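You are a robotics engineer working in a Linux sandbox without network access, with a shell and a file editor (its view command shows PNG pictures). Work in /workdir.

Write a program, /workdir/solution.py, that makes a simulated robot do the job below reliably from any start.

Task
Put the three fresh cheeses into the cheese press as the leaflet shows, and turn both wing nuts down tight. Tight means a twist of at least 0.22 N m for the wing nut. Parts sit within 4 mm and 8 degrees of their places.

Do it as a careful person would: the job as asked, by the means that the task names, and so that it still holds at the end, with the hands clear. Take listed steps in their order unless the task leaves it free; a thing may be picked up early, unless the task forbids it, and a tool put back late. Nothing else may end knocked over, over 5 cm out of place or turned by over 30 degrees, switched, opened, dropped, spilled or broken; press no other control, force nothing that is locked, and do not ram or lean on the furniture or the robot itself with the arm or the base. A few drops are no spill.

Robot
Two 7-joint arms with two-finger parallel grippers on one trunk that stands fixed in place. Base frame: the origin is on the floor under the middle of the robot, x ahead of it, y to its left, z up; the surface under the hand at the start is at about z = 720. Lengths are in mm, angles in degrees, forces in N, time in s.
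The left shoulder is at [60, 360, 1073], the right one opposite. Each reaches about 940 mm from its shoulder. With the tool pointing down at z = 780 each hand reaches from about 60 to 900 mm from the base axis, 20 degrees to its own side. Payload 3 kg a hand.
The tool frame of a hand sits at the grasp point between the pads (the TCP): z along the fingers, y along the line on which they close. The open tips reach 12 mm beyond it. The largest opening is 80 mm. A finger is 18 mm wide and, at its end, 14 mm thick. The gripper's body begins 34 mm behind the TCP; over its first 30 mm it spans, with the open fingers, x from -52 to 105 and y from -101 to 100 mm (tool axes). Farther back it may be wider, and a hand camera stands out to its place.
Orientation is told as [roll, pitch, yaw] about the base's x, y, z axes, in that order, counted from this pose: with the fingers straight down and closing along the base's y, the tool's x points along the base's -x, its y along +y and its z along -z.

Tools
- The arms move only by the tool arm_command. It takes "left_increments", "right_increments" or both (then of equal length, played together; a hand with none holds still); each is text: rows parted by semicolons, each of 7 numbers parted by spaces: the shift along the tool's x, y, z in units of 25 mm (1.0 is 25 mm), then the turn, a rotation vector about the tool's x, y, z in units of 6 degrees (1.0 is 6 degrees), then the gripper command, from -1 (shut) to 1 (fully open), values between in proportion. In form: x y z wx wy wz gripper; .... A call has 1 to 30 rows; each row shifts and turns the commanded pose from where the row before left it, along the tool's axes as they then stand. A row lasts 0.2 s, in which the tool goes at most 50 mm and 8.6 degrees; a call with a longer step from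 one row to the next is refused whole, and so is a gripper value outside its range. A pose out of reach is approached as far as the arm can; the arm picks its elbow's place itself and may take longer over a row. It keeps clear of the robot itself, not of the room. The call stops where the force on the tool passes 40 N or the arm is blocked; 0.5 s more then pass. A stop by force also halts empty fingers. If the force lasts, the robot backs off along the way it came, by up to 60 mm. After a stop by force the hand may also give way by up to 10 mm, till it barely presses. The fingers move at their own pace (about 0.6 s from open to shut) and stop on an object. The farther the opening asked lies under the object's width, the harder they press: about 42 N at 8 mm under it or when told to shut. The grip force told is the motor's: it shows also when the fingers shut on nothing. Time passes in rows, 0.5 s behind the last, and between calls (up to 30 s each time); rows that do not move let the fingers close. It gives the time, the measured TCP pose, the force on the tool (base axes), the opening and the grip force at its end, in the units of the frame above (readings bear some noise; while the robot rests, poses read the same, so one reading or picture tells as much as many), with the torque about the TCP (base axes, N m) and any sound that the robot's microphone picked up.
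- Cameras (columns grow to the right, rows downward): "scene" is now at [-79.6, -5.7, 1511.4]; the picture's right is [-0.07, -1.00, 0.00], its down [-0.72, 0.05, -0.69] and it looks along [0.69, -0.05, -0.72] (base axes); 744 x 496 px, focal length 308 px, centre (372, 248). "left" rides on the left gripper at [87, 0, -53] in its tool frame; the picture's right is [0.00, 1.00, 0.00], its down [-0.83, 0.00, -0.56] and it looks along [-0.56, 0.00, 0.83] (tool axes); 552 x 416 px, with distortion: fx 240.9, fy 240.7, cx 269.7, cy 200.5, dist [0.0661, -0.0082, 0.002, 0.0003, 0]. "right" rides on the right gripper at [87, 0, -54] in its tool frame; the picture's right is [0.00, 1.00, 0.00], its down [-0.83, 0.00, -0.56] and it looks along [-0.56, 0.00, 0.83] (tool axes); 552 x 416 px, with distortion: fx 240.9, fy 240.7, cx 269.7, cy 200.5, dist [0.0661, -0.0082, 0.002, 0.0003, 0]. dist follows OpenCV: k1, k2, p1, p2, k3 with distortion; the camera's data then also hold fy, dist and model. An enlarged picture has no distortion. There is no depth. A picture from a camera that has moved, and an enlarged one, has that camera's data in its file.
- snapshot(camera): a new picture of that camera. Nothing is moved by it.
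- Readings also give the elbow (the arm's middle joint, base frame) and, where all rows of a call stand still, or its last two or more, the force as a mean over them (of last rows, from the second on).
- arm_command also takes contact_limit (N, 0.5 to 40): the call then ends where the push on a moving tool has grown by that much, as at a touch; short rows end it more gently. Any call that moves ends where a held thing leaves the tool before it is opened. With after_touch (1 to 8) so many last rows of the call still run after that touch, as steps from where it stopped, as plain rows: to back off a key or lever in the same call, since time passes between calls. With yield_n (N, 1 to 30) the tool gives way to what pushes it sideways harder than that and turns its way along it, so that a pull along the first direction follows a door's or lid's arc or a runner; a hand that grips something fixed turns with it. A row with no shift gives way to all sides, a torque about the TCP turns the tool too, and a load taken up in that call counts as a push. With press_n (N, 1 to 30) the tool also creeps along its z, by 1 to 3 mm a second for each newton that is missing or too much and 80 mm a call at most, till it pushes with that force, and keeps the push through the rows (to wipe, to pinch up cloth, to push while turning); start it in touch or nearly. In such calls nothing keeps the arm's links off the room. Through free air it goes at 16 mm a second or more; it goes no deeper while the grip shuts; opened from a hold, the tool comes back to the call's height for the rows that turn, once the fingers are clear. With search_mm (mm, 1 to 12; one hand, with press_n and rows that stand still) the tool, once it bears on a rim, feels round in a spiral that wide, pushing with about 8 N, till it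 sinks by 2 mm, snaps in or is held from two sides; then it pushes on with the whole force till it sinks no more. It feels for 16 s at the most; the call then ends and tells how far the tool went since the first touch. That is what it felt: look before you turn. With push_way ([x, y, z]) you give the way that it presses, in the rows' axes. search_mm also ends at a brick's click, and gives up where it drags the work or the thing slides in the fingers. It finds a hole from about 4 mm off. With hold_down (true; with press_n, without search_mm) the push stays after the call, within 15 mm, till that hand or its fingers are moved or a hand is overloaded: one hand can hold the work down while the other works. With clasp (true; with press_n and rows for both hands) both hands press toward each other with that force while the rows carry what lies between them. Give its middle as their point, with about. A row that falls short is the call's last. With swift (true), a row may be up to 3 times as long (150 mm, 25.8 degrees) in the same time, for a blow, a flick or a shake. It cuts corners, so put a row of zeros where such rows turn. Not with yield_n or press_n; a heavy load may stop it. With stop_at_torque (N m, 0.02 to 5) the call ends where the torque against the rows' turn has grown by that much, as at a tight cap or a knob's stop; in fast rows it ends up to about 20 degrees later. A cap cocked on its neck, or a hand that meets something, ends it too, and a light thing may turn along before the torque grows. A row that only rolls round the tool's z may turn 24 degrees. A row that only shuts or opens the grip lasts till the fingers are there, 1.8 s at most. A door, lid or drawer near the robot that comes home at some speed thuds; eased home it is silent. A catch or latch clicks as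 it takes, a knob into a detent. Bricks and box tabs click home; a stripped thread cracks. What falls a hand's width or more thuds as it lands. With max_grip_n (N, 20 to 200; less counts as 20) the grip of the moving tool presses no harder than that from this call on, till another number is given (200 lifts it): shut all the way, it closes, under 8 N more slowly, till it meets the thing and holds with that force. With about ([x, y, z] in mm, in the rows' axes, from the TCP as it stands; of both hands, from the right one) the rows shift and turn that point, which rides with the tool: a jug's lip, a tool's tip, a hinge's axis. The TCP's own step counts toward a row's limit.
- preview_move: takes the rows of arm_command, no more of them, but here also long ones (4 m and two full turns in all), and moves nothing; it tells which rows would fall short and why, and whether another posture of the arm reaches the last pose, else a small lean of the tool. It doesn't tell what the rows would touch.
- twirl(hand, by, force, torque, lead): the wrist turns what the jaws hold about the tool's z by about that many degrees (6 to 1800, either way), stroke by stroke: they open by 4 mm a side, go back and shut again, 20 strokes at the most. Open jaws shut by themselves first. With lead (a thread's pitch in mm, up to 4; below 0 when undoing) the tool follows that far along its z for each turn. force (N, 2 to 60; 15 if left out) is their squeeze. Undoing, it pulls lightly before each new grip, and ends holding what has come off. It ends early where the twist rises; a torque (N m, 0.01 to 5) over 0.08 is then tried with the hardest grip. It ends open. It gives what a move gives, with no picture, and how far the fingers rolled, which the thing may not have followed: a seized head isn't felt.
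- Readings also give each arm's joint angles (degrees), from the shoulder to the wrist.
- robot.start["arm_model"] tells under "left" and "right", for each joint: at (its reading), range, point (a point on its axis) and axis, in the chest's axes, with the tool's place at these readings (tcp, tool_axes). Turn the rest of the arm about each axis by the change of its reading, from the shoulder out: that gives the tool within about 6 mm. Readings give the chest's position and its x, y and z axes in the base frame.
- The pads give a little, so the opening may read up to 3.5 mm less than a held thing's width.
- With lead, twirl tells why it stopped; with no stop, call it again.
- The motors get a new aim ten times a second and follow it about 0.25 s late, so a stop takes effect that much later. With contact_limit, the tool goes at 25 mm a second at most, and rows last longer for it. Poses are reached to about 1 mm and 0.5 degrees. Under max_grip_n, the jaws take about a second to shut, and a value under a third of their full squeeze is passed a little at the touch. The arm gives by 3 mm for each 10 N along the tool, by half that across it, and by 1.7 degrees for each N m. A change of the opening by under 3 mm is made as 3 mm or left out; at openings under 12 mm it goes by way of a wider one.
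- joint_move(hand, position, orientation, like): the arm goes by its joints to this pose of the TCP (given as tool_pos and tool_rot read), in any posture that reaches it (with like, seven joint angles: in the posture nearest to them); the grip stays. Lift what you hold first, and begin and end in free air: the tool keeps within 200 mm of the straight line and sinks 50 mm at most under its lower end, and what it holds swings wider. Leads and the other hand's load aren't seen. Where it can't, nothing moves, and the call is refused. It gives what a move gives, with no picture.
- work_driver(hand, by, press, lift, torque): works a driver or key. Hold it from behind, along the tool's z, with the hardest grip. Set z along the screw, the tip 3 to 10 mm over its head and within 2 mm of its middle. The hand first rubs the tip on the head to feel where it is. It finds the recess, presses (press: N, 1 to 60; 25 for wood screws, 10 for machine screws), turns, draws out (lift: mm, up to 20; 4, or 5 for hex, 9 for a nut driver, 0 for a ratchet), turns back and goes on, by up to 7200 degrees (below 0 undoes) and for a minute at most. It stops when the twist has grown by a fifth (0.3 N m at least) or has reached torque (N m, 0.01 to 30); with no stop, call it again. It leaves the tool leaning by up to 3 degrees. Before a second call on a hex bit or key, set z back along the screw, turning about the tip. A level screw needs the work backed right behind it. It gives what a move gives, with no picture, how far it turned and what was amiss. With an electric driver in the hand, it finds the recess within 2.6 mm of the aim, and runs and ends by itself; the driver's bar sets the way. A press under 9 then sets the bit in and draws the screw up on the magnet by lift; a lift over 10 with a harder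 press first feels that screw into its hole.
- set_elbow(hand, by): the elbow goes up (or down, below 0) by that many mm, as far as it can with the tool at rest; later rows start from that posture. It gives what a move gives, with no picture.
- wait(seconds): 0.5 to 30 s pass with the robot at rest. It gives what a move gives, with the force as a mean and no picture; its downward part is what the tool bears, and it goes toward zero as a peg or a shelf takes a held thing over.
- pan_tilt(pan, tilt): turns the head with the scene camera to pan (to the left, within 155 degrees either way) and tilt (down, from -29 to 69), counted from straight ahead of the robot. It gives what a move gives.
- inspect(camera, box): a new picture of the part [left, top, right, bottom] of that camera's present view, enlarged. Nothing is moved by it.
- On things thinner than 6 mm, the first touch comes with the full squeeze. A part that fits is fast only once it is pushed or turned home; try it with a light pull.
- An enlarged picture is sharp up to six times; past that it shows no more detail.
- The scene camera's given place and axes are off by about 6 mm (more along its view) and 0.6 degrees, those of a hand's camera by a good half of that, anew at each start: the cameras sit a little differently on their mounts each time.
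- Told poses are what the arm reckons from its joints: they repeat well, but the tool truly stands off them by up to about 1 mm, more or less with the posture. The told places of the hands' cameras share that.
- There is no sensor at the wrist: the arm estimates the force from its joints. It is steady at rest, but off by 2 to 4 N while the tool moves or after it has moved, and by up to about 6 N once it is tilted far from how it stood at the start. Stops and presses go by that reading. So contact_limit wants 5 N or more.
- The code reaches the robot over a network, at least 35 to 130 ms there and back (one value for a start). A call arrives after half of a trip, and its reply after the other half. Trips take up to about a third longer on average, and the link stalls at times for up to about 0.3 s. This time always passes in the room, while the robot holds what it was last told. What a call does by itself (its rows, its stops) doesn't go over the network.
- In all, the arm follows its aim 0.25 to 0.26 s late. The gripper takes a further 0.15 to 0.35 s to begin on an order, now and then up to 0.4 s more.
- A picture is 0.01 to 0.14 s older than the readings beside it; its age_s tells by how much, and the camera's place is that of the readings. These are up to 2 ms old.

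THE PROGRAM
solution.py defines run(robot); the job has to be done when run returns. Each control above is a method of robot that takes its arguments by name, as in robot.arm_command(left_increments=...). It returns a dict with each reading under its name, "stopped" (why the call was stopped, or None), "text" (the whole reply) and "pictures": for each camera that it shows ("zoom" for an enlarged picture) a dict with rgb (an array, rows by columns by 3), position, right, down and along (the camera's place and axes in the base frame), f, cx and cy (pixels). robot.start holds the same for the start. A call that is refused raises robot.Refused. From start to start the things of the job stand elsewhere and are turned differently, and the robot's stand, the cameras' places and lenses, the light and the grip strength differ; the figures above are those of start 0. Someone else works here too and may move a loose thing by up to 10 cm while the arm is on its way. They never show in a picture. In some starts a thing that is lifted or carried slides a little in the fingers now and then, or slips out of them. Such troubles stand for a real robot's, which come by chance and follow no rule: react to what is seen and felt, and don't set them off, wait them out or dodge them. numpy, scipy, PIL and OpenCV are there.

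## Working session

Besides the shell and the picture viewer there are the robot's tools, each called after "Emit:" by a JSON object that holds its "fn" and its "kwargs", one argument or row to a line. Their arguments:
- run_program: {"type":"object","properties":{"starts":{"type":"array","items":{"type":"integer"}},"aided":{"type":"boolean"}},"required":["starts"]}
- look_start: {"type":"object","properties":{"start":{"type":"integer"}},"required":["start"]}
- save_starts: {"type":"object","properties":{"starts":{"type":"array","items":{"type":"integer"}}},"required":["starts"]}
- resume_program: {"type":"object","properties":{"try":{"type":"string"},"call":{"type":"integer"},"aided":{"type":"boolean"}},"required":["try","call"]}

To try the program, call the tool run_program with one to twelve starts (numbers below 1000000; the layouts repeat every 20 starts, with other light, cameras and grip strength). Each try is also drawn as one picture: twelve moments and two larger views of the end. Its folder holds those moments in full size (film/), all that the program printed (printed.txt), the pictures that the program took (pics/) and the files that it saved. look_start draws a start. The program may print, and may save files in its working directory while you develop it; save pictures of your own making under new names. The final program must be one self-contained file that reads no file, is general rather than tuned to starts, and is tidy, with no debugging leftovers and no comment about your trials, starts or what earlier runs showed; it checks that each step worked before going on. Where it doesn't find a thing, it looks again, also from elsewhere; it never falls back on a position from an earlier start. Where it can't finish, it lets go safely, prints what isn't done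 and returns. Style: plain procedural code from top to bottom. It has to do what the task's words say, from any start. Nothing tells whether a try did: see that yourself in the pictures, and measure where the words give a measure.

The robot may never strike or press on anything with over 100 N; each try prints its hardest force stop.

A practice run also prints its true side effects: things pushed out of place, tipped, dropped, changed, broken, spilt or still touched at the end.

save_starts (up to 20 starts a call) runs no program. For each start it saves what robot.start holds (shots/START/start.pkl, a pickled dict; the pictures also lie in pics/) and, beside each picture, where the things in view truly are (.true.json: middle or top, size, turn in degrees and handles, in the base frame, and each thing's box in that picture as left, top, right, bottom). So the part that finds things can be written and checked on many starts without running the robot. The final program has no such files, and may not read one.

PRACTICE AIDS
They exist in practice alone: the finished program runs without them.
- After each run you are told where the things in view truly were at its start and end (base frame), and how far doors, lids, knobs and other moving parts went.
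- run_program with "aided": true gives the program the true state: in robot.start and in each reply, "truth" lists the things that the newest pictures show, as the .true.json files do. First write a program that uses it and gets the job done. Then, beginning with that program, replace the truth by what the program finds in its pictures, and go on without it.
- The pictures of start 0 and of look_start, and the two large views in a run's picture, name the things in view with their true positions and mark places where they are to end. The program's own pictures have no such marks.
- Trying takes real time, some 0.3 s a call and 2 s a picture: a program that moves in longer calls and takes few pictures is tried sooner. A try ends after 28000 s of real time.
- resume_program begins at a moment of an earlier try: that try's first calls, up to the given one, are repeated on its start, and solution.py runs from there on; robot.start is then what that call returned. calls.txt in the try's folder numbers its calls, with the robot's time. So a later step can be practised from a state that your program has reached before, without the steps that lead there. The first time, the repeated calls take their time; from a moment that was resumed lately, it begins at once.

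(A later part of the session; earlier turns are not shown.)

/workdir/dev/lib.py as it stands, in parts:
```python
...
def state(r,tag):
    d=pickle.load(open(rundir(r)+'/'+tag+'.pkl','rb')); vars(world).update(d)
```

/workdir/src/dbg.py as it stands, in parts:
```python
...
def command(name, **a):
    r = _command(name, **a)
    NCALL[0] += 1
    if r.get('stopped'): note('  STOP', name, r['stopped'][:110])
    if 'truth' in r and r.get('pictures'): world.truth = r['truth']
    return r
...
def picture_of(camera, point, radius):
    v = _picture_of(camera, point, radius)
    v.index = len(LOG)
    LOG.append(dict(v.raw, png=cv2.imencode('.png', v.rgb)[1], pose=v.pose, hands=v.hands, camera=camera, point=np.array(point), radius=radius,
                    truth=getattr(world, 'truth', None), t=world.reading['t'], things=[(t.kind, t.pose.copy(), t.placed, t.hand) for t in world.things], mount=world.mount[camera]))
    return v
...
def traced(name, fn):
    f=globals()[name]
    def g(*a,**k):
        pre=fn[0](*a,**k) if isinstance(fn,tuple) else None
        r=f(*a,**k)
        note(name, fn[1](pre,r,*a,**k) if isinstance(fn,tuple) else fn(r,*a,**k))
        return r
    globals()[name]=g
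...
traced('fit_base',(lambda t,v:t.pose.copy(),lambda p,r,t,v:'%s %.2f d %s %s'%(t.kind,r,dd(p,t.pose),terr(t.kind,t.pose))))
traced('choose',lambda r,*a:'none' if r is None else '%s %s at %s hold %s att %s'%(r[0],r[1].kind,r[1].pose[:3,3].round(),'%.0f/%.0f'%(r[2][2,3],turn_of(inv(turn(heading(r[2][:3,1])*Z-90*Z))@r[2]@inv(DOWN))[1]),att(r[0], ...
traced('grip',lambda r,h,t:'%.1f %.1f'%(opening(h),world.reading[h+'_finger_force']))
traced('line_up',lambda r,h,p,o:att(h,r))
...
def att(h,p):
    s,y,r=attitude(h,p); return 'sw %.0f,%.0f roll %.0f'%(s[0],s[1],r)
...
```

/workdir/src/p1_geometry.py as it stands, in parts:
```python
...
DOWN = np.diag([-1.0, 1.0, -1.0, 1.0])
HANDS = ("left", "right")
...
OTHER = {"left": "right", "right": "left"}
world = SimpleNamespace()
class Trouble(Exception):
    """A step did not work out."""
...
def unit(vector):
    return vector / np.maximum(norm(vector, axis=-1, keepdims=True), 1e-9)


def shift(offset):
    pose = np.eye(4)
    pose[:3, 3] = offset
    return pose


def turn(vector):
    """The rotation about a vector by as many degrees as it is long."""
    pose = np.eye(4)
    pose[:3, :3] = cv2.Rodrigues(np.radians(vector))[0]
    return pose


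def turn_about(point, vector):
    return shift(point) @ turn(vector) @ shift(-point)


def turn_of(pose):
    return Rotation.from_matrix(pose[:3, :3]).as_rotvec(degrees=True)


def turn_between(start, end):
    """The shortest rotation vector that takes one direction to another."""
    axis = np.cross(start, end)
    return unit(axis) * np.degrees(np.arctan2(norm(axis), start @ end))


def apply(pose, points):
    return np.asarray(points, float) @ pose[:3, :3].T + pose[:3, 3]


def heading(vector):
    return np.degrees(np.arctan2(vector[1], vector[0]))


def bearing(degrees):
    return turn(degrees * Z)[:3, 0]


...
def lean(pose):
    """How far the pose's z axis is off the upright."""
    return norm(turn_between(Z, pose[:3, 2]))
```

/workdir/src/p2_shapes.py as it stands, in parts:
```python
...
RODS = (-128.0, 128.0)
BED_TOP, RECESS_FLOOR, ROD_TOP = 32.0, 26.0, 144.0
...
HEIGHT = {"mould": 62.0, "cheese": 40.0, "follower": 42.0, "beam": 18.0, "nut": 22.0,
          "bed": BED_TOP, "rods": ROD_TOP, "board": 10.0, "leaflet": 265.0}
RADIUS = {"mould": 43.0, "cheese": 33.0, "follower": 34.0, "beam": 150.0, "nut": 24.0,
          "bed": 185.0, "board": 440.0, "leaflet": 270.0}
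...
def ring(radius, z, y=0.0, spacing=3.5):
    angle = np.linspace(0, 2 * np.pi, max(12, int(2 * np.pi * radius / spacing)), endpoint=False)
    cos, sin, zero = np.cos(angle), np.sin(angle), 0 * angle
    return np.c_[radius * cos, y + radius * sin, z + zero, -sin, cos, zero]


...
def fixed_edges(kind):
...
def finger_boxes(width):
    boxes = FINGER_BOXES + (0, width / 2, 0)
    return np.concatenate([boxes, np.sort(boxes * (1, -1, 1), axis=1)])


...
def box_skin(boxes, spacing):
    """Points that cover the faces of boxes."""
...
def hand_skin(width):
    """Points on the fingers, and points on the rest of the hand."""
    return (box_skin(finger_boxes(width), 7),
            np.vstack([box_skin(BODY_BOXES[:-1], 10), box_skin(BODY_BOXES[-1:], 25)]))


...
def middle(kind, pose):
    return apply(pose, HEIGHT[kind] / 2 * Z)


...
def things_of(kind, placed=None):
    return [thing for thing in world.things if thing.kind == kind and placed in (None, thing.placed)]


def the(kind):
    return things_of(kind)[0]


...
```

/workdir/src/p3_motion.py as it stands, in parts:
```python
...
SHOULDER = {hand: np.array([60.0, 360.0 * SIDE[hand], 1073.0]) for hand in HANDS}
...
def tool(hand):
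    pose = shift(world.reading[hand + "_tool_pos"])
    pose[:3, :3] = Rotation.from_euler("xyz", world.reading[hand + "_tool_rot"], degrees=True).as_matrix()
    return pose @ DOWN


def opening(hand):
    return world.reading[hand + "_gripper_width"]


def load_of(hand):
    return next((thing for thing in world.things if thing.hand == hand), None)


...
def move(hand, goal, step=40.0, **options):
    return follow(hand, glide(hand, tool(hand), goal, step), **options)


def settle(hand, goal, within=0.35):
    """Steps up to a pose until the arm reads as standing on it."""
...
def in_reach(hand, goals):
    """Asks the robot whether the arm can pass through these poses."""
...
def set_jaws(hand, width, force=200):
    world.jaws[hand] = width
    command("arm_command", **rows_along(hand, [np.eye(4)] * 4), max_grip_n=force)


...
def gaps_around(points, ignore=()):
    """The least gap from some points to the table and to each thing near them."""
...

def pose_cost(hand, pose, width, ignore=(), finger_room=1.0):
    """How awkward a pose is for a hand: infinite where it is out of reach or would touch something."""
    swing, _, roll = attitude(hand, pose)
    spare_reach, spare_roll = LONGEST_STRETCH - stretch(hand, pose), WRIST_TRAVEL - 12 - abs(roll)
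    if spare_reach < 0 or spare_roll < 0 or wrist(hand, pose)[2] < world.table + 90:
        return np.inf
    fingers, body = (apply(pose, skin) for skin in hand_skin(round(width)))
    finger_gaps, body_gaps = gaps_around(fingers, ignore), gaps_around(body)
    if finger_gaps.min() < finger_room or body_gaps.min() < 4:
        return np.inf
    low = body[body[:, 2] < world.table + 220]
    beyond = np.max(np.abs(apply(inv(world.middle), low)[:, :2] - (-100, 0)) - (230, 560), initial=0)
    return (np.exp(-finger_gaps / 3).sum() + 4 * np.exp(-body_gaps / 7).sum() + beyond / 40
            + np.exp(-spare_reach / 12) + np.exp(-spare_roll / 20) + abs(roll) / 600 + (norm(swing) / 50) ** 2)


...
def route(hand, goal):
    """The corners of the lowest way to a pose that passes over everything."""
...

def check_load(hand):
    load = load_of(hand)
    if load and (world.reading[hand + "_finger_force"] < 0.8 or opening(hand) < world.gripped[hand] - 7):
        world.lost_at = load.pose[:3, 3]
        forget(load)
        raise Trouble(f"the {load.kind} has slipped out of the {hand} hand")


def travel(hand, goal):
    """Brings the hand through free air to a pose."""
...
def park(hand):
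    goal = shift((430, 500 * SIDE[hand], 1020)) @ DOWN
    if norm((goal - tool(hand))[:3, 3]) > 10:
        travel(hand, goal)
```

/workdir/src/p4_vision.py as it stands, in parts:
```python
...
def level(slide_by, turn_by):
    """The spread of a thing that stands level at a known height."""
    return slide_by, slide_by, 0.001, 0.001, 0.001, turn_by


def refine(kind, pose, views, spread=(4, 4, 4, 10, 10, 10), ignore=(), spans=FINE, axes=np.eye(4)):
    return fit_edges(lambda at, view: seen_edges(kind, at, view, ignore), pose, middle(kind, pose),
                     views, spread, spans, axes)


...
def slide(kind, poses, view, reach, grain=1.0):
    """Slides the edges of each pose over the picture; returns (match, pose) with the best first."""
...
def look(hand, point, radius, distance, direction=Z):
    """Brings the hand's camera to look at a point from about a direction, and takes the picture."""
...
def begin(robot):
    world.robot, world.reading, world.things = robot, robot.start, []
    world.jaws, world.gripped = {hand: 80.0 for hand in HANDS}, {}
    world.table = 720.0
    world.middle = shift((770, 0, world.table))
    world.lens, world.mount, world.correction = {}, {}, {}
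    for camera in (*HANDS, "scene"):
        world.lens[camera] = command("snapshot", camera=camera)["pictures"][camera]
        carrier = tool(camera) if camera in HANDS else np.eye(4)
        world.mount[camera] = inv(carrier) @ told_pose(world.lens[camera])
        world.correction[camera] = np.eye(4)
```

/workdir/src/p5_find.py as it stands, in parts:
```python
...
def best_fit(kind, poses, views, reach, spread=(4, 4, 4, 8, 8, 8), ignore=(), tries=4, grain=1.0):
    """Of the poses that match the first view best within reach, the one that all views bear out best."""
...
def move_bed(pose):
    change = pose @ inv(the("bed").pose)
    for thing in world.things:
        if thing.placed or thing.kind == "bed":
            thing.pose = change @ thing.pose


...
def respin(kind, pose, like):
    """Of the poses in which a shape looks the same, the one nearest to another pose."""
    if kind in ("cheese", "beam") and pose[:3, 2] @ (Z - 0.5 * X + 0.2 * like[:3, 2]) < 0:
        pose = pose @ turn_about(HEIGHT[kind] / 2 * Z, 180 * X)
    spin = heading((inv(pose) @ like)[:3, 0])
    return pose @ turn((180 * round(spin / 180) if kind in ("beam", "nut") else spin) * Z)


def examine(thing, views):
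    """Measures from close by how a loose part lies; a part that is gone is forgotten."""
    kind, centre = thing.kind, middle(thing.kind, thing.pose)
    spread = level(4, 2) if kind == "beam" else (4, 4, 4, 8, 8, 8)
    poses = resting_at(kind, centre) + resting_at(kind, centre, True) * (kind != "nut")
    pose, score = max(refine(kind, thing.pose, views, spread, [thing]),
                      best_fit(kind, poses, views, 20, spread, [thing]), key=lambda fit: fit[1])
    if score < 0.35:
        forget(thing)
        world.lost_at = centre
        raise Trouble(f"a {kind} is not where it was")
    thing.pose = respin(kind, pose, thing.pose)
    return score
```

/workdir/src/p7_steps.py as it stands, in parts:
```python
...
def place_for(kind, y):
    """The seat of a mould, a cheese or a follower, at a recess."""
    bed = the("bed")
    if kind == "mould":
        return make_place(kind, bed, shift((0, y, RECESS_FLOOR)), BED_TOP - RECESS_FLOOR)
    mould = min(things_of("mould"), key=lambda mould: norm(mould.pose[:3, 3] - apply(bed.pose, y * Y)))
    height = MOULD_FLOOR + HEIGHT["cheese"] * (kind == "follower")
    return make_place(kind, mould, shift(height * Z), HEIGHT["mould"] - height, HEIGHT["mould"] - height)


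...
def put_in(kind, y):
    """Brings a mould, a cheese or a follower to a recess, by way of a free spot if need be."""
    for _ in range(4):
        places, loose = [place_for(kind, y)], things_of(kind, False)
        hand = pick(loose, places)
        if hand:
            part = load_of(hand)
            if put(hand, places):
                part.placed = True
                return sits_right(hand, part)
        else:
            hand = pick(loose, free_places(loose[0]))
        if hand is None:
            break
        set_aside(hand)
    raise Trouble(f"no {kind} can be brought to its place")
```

View /workdir/a.png

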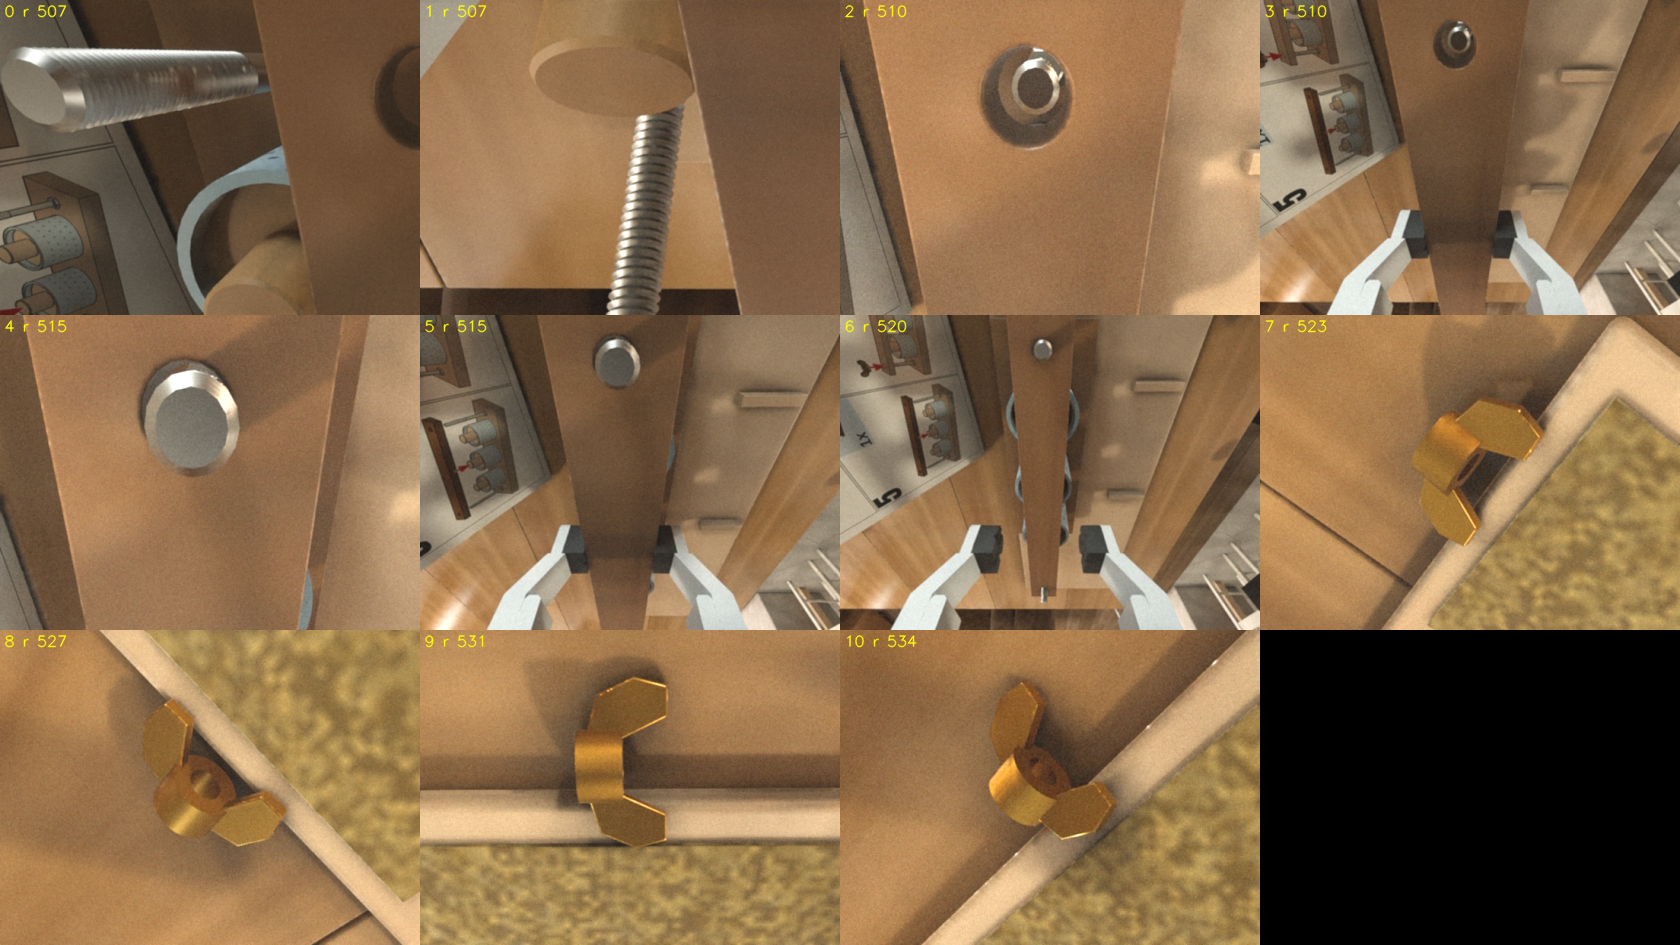

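```bash
cd /workdir/src; cat > p6_handle.py <<'E'


# ---------------------------------------------------------------- choosing a grip
# A hold is the tool's pose in the frame of a part. A place is a seat on a base thing.

OPEN_BY, LET_GO_BY, STAND_OFF = 15, 10, 70


def make_place(base, offset, entry=0.0, floor=0.0, spin_step=15):
    """Above the seat, the part first meets the base at entry, and the fingers have to stay over floor."""
    return SimpleNamespace(base=base, offset=offset, entry=entry, floor=floor, spin_step=spin_step)


def seat(place):
    return place.base.pose @ place.offset


def cheapest_first(options):
    return sorted((option for option in options if np.isfinite(option[0])), key=lambda option: option[0])


def pad_margin(hold, points):
    """How far inside the pads' outline some points of the part lie."""
    x, _, z = apply(inv(hold), points).T
    return np.min([9 - abs(x), z + 6, 12 - z, (18 - abs(x) - z) / 1.4])


@lru_cache(maxsize=None)
def holds(style):
    """The ways to hold a part, as (drawback, hold, width) with the best first."""
    across = turn(-90 * Z) @ DOWN
    found = []
    if style in ("mould", "cheese", "follower"):
        width, heights = {"mould": (60, (52, 40)), "cheese": (51, (37, 27)), "follower": (24, (35, 28))}[style]
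        found = [(abs(tilt) / 80 + 0.8 * rank, shift(height * Z) @ turn(tilt * Y) @ DOWN, width)
                 for rank, height in enumerate(heights) for tilt in (0, 12, -12, 25, -25, 40, -40, 55, -55)]
    elif style in ("beam flat", "beam slanted"):
        found = [(abs(slant) / 12, shift((0, 47, 9)) @ turn(slant * Y) @ shift(5.5 * Z) @ across, 32 + abs(slant) // 6)
                 for slant in ((0,) if style == "beam flat" else (0, 8, -8, 16, -16, 24, -24))]
    elif style == "nut hub":
        found = [(0, shift(13.5 * Z) @ DOWN, 18)]
    elif style == "nut tips":
        for skew, tilt, x, z in product((0, 8, -8, 16, -16), (0, 20, -20, 45, -45, 55, -55, 67, -67, 90, -90, 115, -115),
                                        (0, 3, -3, 6, -6), (2, 4.5, 7, 9)):
            hold = shift(14 * Z) @ turn(skew * Z) @ turn(tilt * X) @ across @ shift((-x, 0, -z))
            margin = pad_margin(hold, [(21, 0, 14), (-21, 0, 14)])
            found += [(3 * np.exp(-margin / 2) + abs(skew) / 25, hold, 40)] * bool(margin > 1)
    else:
        for skew, roll, z in product((0, 12, -12, 24, -24), (0, 12, -12, 24, -24, 40, -40), (5, 8, 11, 14)):
            hold = shift(7 * Z) @ turn((90 + roll) * Z) @ turn(skew * Y) @ turn(90 * Y) @ turn(90 * Z) @ DOWN @ shift(-z * Z)
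            found.append((0.5 + (z - 5) / 7 + abs(skew) / 15 + abs(roll) / 50, hold, 15))
    return cheapest_first(found)


def release_pose(place, hold, width):
    """Where the tool lets go of a part: as near to its seat as the fingers get."""
    pose = seat(place) @ hold
    lowest = apply(pose, hand_skin(round(width + LET_GO_BY))[0])[:, 2].min() - seat(place)[2, 3]
    return shift(max(0, place.floor - lowest) * Z) @ pose


def ways_to_put(hand, hold, width, places, ignore=()):
    """(cost, place, hold) for each way to bring a part with this hold to one of the places."""
    spun = [(place, turn(spin * Z) @ hold) for place in places for spin in range(0, 360, place.spin_step)]
    return cheapest_first((pose_cost(hand, release_pose(place, hold, width), width + LET_GO_BY, ignore)
                           + min(lean(place.offset), 25) / 25, place, hold) for place, hold in spun)


def ways_to_pick(hand, thing, hold, width):
    spun = [turn(spin * Z) @ hold for spin in range(0, 360, 180 if thing.kind in ("beam", "nut") else 15)]
    return cheapest_first((pose_cost(hand, thing.pose @ hold, width + OPEN_BY, [thing]), hold) for hold in spun)


def choose(things, styles, places):
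    """The easiest (hand, thing, hold, width) with which one of the things gets to one of the places, or None."""
    starts, options = [], []
    for (drawback, hold, width), hand, thing in product([way for style in styles for way in holds(style)], HANDS, things):
        starts += [(drawback + cost, hand, thing, spun, width) for cost, spun in ways_to_pick(hand, thing, hold, width)[:2]]
    for cost, hand, thing, hold, width in cheapest_first(starts)[:150]:
        if len(options) > 8 and cost > options[4][0]:
            break
        options = cheapest_first(options + [
            (cost + put_cost, release_pose(place, last, width), hand, thing, hold, width)
            for put_cost, place, last in ways_to_put(hand, hold, width, places, [thing])[:1]])
    for _, release, hand, thing, hold, width in options[:20]:
        pose = thing.pose @ hold
        park(OTHER[hand])
        if in_reach(hand, [shift(120 * Z) @ pose, pose, shift(120 * Z) @ release, release]):
            return hand, thing, hold, width
    return None


# ---------------------------------------------------------------- picking and putting

def squeeze_gently(hand, width):
    """Holds a cheese with a few newtons, so that it keeps no dent."""
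    asked = width - 1.4
    for attempt in range(3):
        if attempt:
            set_jaws(hand, width + 4)
        set_jaws(hand, asked)
        squeeze = command("wait", seconds=0.8)[hand + "_finger_force"]
        if squeeze > 2.8:
            break
        asked -= (4 - squeeze) / 4.5


def grip(hand, thing, width):
    if thing.kind == "cheese":
        squeeze_gently(hand, width)
    else:
        set_jaws(hand, 0, 35)
        command("wait", seconds=0.8)
    if abs(opening(hand) - width) > 6 or not squeezing(hand):
        set_jaws(hand, width + OPEN_BY)
        move(hand, tool(hand) @ shift(-STAND_OFF * Z), 12)
        raise Trouble(f"the fingers have missed the {thing.kind}")
    grasp = inv(tool(hand)) @ thing.pose
    if abs(grasp[1, 2]) < 0.1:
        grasp = turn_about(apply(grasp, HEIGHT[thing.kind] / 2 * Z),
                           turn_between(grasp[:3, 2], unit(grasp[:3, 2] * (1, 0, 1)))) @ grasp
        grasp[1, 3] = 0
    thing.hand, thing.grasp = hand, grasp


def fit_load(hand, views):
    """Measures how the held part sits in the fingers."""
    load, frame, fits = load_of(hand), tool(hand), []
    loose = load.kind == "nut" and abs(load.grasp[1, 1]) < 0.8
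    spread = (2, 1, 2, 6, 6, 6) if loose else (2, 0.3, 2, 0.5, 4, 0.5)
    for sag, swing in product((0, 5, -5, 10), (0, 10, -10)):
        start = shift(-sag * Z) @ frame @ turn(swing * Y) @ load.grasp
        fits.append(refine(load.kind, start, views, spread, [load], axes=frame))
        if fits[0][1] > 0.6:
            break
    pose, score = max(fits, key=lambda fit: fit[1])
    if score > 0.25:
        load.pose, load.grasp = pose, inv(frame) @ pose
    return score


def look_at_load(hand):
    load = load_of(hand)
    if load.kind == "beam":
        views = [picture_of(hand, apply(tool(hand), (x, 0, -4)), radius) for x, radius in ((80, 16), (30, 200))]
    else:
        views = [picture_of(hand, middle(load.kind, load.pose) - 10 * Z, RADIUS[load.kind] + 15)]
    fit_load(hand, views)
    return views[0]


def pick(things, styles, places):
    """Lifts the thing that is easiest to bring to one of the places; returns the hand, or None if none is."""
    for _ in range(4):
        choice = choose(things, styles, places)
        if choice is None:
            return None
        hand, thing, hold, width = choice
        kind, expected = thing.kind, thing.pose
        set_jaws(hand, width + OPEN_BY)
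        travel(hand, expected @ hold @ shift(-STAND_OFF * Z))
        examine(thing, [picture_of(hand, middle(kind, expected), RADIUS[kind] + 20)])
        pose = thing.pose @ hold
        change = inv(expected @ hold) @ pose
        if norm(change[:3, 3]) < 10 and norm(turn_of(change)) < 8 \
                and np.isfinite(pose_cost(hand, pose, opening(hand), [thing], -0.7)):
            break
    else:
        raise Trouble(f"the {kind} is seen differently at each look")
    move(hand, pose @ shift(-30 * Z), 15)
    settle(hand, pose @ shift(-25 * Z))
    if move(hand, pose, 2.5, contact_limit=6) and norm((tool(hand) - pose)[:3, 3]) > 3:
        move(hand, pose @ shift(-STAND_OFF * Z), 15)
        raise Trouble(f"the fingers meet something on their way to the {kind}")
    grip(hand, thing, width)
    move(hand, shift(50 * Z) @ tool(hand), 12)
    check_load(hand)
    look_at_load(hand)
    return hand


def fit_base(base, view):
    """Corrects the place of the bed or a mould by a close picture."""
    starts = [base.pose, slide(base.kind, [base.pose], view, 8)[0][1]]
    pose, score = max((refine(base.kind, start, [view], level(2, 0.05), [base]) for start in starts),
                      key=lambda fit: fit[1])
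    if score > 0.2:
        base.pose = pose
    return score


def fit_rods(views, spread):
    """Corrects the place of the bed by close pictures of its rods."""
    bed = the("bed")
    pose, score = refine("rods", bed.pose, views, spread, [bed])
    if score > 0.4:
        move_bed(pose)
    return score


def line_up(hand, place, hold):
    """Holds the part just over its place; returns the pose in which to let go of it."""
    load = load_of(hand)
    spin = hold @ load.grasp

    def poses():
        held = spin @ inv(load.grasp)
        return shift((place.entry + 9) * Z) @ seat(place) @ held, release_pose(place, held, opening(hand))

    onto_rods = place.base.kind == "bed" and load.kind != "mould"
    if onto_rods and load.kind == "beam":
        travel(hand, shift(place.base.pose[:3, :3] @ (-40, 0, -26)) @ poses()[0])
        fit_rods([picture_of(hand, apply(place.base.pose, (0, y, ROD_TOP - 8)), 14) for y in RODS],
                 (2, 2, 1, 0.001, 0.001, 0.5))
        move(hand, shift(28 * Z) @ tool(hand), 10)
    travel(hand, poses()[0])
    for _ in range(3):
        view = look_at_load(hand)
        if onto_rods:
            fit_rods([view], level(1, 0.001))
        elif place.base.kind != "board":
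            fit_base(place.base, view)
        hover, release = poses()
        change = inv(tool(hand)) @ hover
        settle(hand, hover)
        if norm(change[:3, 3]) < 2 and norm(turn_of(change)) < 2:
            break
    return release


def let_go(hand):
    load_of(hand).hand = None
    set_jaws(hand, min(80, opening(hand) + LET_GO_BY))
    command("wait", seconds=0.5)
    move(hand, shift(60 * Z) @ tool(hand), 12)


def way_to(hand, places):
    """The easiest (place, hold) that the arm reaches with what it holds, or None."""
    for _, place, hold in ways_to_put(hand, inv(load_of(hand).grasp), opening(hand), places)[:12]:
        hover = shift((place.entry + 9) * Z) @ seat(place) @ hold
        if in_reach(hand, route(hand, hover) + [release_pose(place, hold, opening(hand))]):
            return place, hold
    return None


def put(hand, places):
    """Lowers the held part onto the easiest of the places and lets go; returns whether it has."""
    load = load_of(hand)
    for _ in range(3):
        way = way_to(hand, places)
        if way is None:
            break
        release = line_up(hand, *way)
        hover, expected = tool(hand), release @ load.grasp
        move(hand, release, 2.5, contact_limit=7)
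        check_load(hand)
        if way[0].base.kind != "board":
            look_at_load(hand)
        if load.pose[2, 3] - expected[2, 3] < 3.5 or way[0].base.kind == "board":
            let_go(hand)
            load.pose = respin(load.kind, seat(way[0]), load.pose)
            return True
        move(hand, hover, 5)
    return False


def sits_right(hand, thing):
    """Whether a picture shows the thing on its seat."""
    view = picture_of(hand, middle(thing.kind, thing.pose), RADIUS[thing.kind] + 20)
    pose, score = refine(thing.kind, thing.pose, [view], (2, 2, 2, 4, 4, 4), [thing])
    return score > 0.35 and norm((pose - thing.pose)[:3, 3]) < 4 and lean(pose) < 6


def free_spots(thing):
    """The best few free spots, in the board's frame: roomy ones that both hands reach."""
    board, spots = the("board"), []
    rows = (-160,) if thing.kind == "beam" else (-165, -70, 0, 70) if thing.kind == "nut" else (-70, -35, 0, 35, 70)
    for x, y in product(rows, range(-380, 381, 20)):
        offset = shift((x, y, 0 if x < -140 else 12 if x < 20 and y < -130 else 10))
        pose = board.pose @ offset
        points = apply(pose, (fixed_edges("beam") if thing.kind == "beam" else ring(30, 0))[:, :3] * (1, 1, 0) + 6 * Z)
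        room = gaps_around(points + 12 * Z, [thing, board])[1:].min(initial=40)
        if gaps_around(points, [thing]).min() > 3 and room > 12 and norm((pose - thing.pose)[:2, 3]) > 15:
            far = max(norm(pose[:2, 3] - SHOULDER[hand][:2]) for hand in HANDS)
            spots.append((far / 5 - min(room, 40), offset))
    return [offset for _, offset in cheapest_first(spots)[:12:4]]


def free_places(thing):
    step = 180 if thing.kind == "beam" else 15
    return [make_place(the("board"), spot, floor=2, spin_step=step) for spot in free_spots(thing)]
E
python3 - <<'E'
s=open('p3_motion.py').read()
s=s.replace('''def check_load(hand):
    load = load_of(hand)
    if load and (world.reading[hand + "_finger_force"] < 0.8 or opening(hand) < world.gripped[hand] - 7):
''','''def squeezing(hand):
    return world.reading[hand + "_finger_force"] > 0.8 and opening(hand) > 2


def check_load(hand):
    load = load_of(hand)
    if load and not squeezing(hand):
''')
s=s.replace('finger_room=1.0','finger_room=0.4')
open('p3_motion.py','w').write(s)
s=open('p4_vision.py').read()
s=s.replace('''    world.jaws, world.gripped = {hand: 80.0 for hand in HANDS}, {}
''','''    world.jaws = {hand: 80.0 for hand in HANDS}
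''')
open('p4_vision.py','w').write(s)
s=open('p2_shapes.py').read()
s=s.replace('''    return (box_skin(finger_boxes(width), 7),
''','''    fingers = finger_boxes(width)
    tips = fingers[:, 0, 2] >= -6
    return (np.vstack([box_skin(fingers[tips], 4), box_skin(fingers[~tips], 9)]),
''')
open('p2_shapes.py','w').write(s)
s=open('p5_find.py').read()
s=s.replace('''    pose, score = max(refine(kind, thing.pose, views, spread, [thing]),
                      best_fit(kind, poses, views, 20, spread, [thing]), key=lambda fit: fit[1])
''','''    known = kind == "nut" and len(views) == 1
    pose, score = refine(kind, thing.pose, views, (2, 2, 0.1, 0.5, 0.5, 2) if known else spread, [thing])
    if score < 0.6 and not known or len(views) > 1:
        pose, score = max((pose, score), best_fit(kind, poses, views, 20, spread, [thing], 8), key=lambda fit: fit[1])
''')
open('p5_find.py','w').write(s)
s=open('p7_steps.py').read()
s=s.replace('make_place(kind, bed, shift((0, y, RECESS_FLOOR)), BED_TOP - RECESS_FLOOR)','make_place(bed, shift((0, y, RECESS_FLOOR)), BED_TOP - RECESS_FLOOR)')
s=s.replace('make_place(kind, mould, shift(height * Z), HEIGHT["mould"] - height, HEIGHT["mould"] - height)','make_place(mould, shift(height * Z), HEIGHT["mould"] - height, HEIGHT["mould"] - height + 2.5)')
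s=s.replace('pick(loose, places)','pick(loose, [kind], places)').replace('pick(loose, free_places(loose[0]))','pick(loose, [kind], free_places(loose[0]))')
s+='''

def study(nut):
    """Measures a loose nut from two sides."""
    centre = middle("nut", nut.pose)
    hand = min(HANDS, key=lambda hand: norm(centre - SHOULDER[hand]))
    park(OTHER[hand])
    inward = heading(SHOULDER[hand] - centre)
    examine(nut, [look(hand, centre, 38, 160, Z + 0.65 * bearing(inward + side)) for side in (50, -50)])


def stand_up(nut):
    """Brings a lying nut onto its foot; one that lies awkwardly is first laid flat on a free spot."""
    board = the("board")
    for _ in range(6):
        study(nut)
        if lean(nut.pose) < 8:
            return
        spot = free_spots(nut)[0]
        standing = [make_place(board, spot @ shift(9 * np.sin(np.radians(tip)) * Z) @ turn(tip * Y), spin_step=15)
                    for tip in (0, 12, 24)]
        lying = [make_place(board, spot @ shift(9.5 * Z) @ turn(yaw * Z) @ turn(90 * X) @ shift(-7 * Z), floor=-8, spin_step=180)
                 for yaw in (-120, -90, -60)]
        hand = pick([nut], ["nut tips"], standing)
        if hand and put(hand, standing):
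            continue
        hand = hand or pick([nut], ["nut tips", "nut ends"], lying)
        if not (hand and put(hand, lying)):
            break
    raise Trouble("a nut cannot be stood on its foot")
'''
open('p7_steps.py','w').write(s)
E
sed -i "s/traced('grip',lambda r,h,t:/traced('grip',lambda r,h,t,w:/" dbg.py
python3 - <<'E'
s=open('/workdir/src/dbg.py').read()
import re
i=s.index("traced('choose'"); j=s.index('\n',i)
s=s[:i]+"traced('choose',lambda r,t,st,p:'%s none'%st if r is None else '%s %s %s at %s hold %s %.0f w %s %s cpu %.0f'%(st,r[0],r[1].kind,r[1].pose[:3,3].round(),r[2][:3,3].round(),180-lean(r[2]),r[3],att(r[0],r[1].pose@r[2]),time.process_time()-_T0))"+s[j:]
open('/workdir/src/dbg.py','w').write(s)
E
cd ../dev; python3 - <<'E'
from lib import *
import time
state('017','nuts')
print([len(holds(s)) for s in ('nut tips','nut ends')])
h=holds('nut ends')[0][1]; print(h.round(2))
for nut in things_of('nut'):
  for st in ('nut tips','nut ends'):
    t=time.time()
    R=cheapest_first((d+c,d,s) for d,h,w in holds(st) for c,s in ways_to_pick('right',nut,h,w))
    print(st,len(R),round(time.time()-t,1),[(round(c,1),round(d,1),round(180-lean(s))) for c,d,s in R[:8]], [(round(c,1),round(d,1),round(180-lean(s))) for c,d,s in R if 180-lean(s)<70][:4])
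  print([s[:3,3] for s in free_spots(nut)])
E
```

```text
[756, 140]
[[ 1. -0. -0.  0.]
 [-0. -0. -1.  5.]
 [ 0.  1. -0.  7.]
 [ 0.  0.  0.  1.]]
nut tips 18 1.1 [(np.float64(1.8), np.float64(0.7), 67), (np.float64(2.0), np.float64(1.0), 67), (np.float64(2.0), np.float64(0.7), 90), (np.float64(2.0), np.float64(1.0), 90), (np.float64(2.2), np.float64(0.7), 55), (np.float64(2.2), np.float64(0.7), 67), (np.float64(2.3), np.float64(0.7), 90), (np.float64(2.3), np.float64(1.0), 90)] [(np.float64(1.8), np.float64(0.7), 67), (np.float64(2.0), np.float64(1.0), 67), (np.float64(2.2), np.float64(0.7), 55), (np.float64(2.2), np.float64(0.7), 67)]
nut ends 16 0.2 [(np.float64(2.2), 1.8, 90), (np.float64(2.2), 1.4, 90), (np.float64(2.4), 2.0, 90), (np.float64(2.5), 1.6, 90), (np.float64(2.7), 2.0, 90), (np.float64(2.9), 2.3, 90), (np.float64(3.8), 2.6, 102), (np.float64(4.0), 2.8, 102)] []
[array([-165.,   40.,    0.]), array([-165.,    0.,    0.]), array([-165.,  -40.,    0.])]
nut tips 0 1.1 [] []
nut ends 17 0.2 [(np.float64(2.2), 1.4, 90), (np.float64(2.3), 1.8, 90), (np.float64(2.4), 1.6, 90), (np.float64(2.4), 2.0, 90), (np.float64(2.5), 1.2, 90), (np.float64(2.5), 0.9, 90), (np.float64(2.7), 1.4, 90), (np.float64(2.9), 2.3, 90)] []
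[array([-165.,   40.,    0.]), array([-165.,    0.,    0.]), array([-165.,  -40.,    0.])]
```

```bash
cd /workdir; ls; ls src dev runs; cat mk.sh; wc -l src/*.py
```

```text
a.png
all.txt
b.png
c.png
dev
m_scene.png
mk.sh
pics
runs
shots
solution.py
src
start0
dev:
ba.py
base0.py
cands.pkl
e1.py
e2.py
e3.py
e4.py
fing.pkl
fit0.py
fixed.pkl
g1.py
g2.py
g3.py
g4.py
g5.py
g6.py
he.pkl
lib.py
mont.py
see.py
t1.py
t2.py
t3.py
t4.py
t5.py
t6.py
t7.py
t8.py
t9.py
truth.py
u1.py
u2.py

runs:
002_start0
003_start0
004_start0
005_start0
005_start13
005_start5
006_start0
007_start0
008_start101
008_start102
008_start103
008_start104
008_start105
008_start106
008_start107
008_start108
008_start109
008_start110
009_start111
009_start112
009_start113
009_start114
009_start115
009_start116
009_start117
009_start118
009_start119
010_start0
011_start0
012_start0
013_start0
014_start0
015_start0
016_start0
017_start0

src:
dbg.py
e_a.py
e_b.py
e_data.py
p1_geometry.py
p2_shapes.py
p3_motion.py
p4_vision.py
p5_find.py
p6_handle.py
p7_steps.py
#!/bin/bash
# mk.sh [extra files]: builds solution.py from the parts plus the given extras
cd /workdir/src; cat p[0-9]*.py "$@" > ../solution.py; python3 -c "import ast;ast.parse(open('/workdir/solution.py').read())"
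   69 src/dbg.py
   17 src/e_a.py
   16 src/e_b.py
   23 src/e_data.py
   81 src/p1_geometry.py
  214 src/p2_shapes.py
  200 src/p3_motion.py
  269 src/p4_vision.py
  233 src/p5_find.py
  292 src/p6_handle.py
  100 src/p7_steps.py
 1514 total
```

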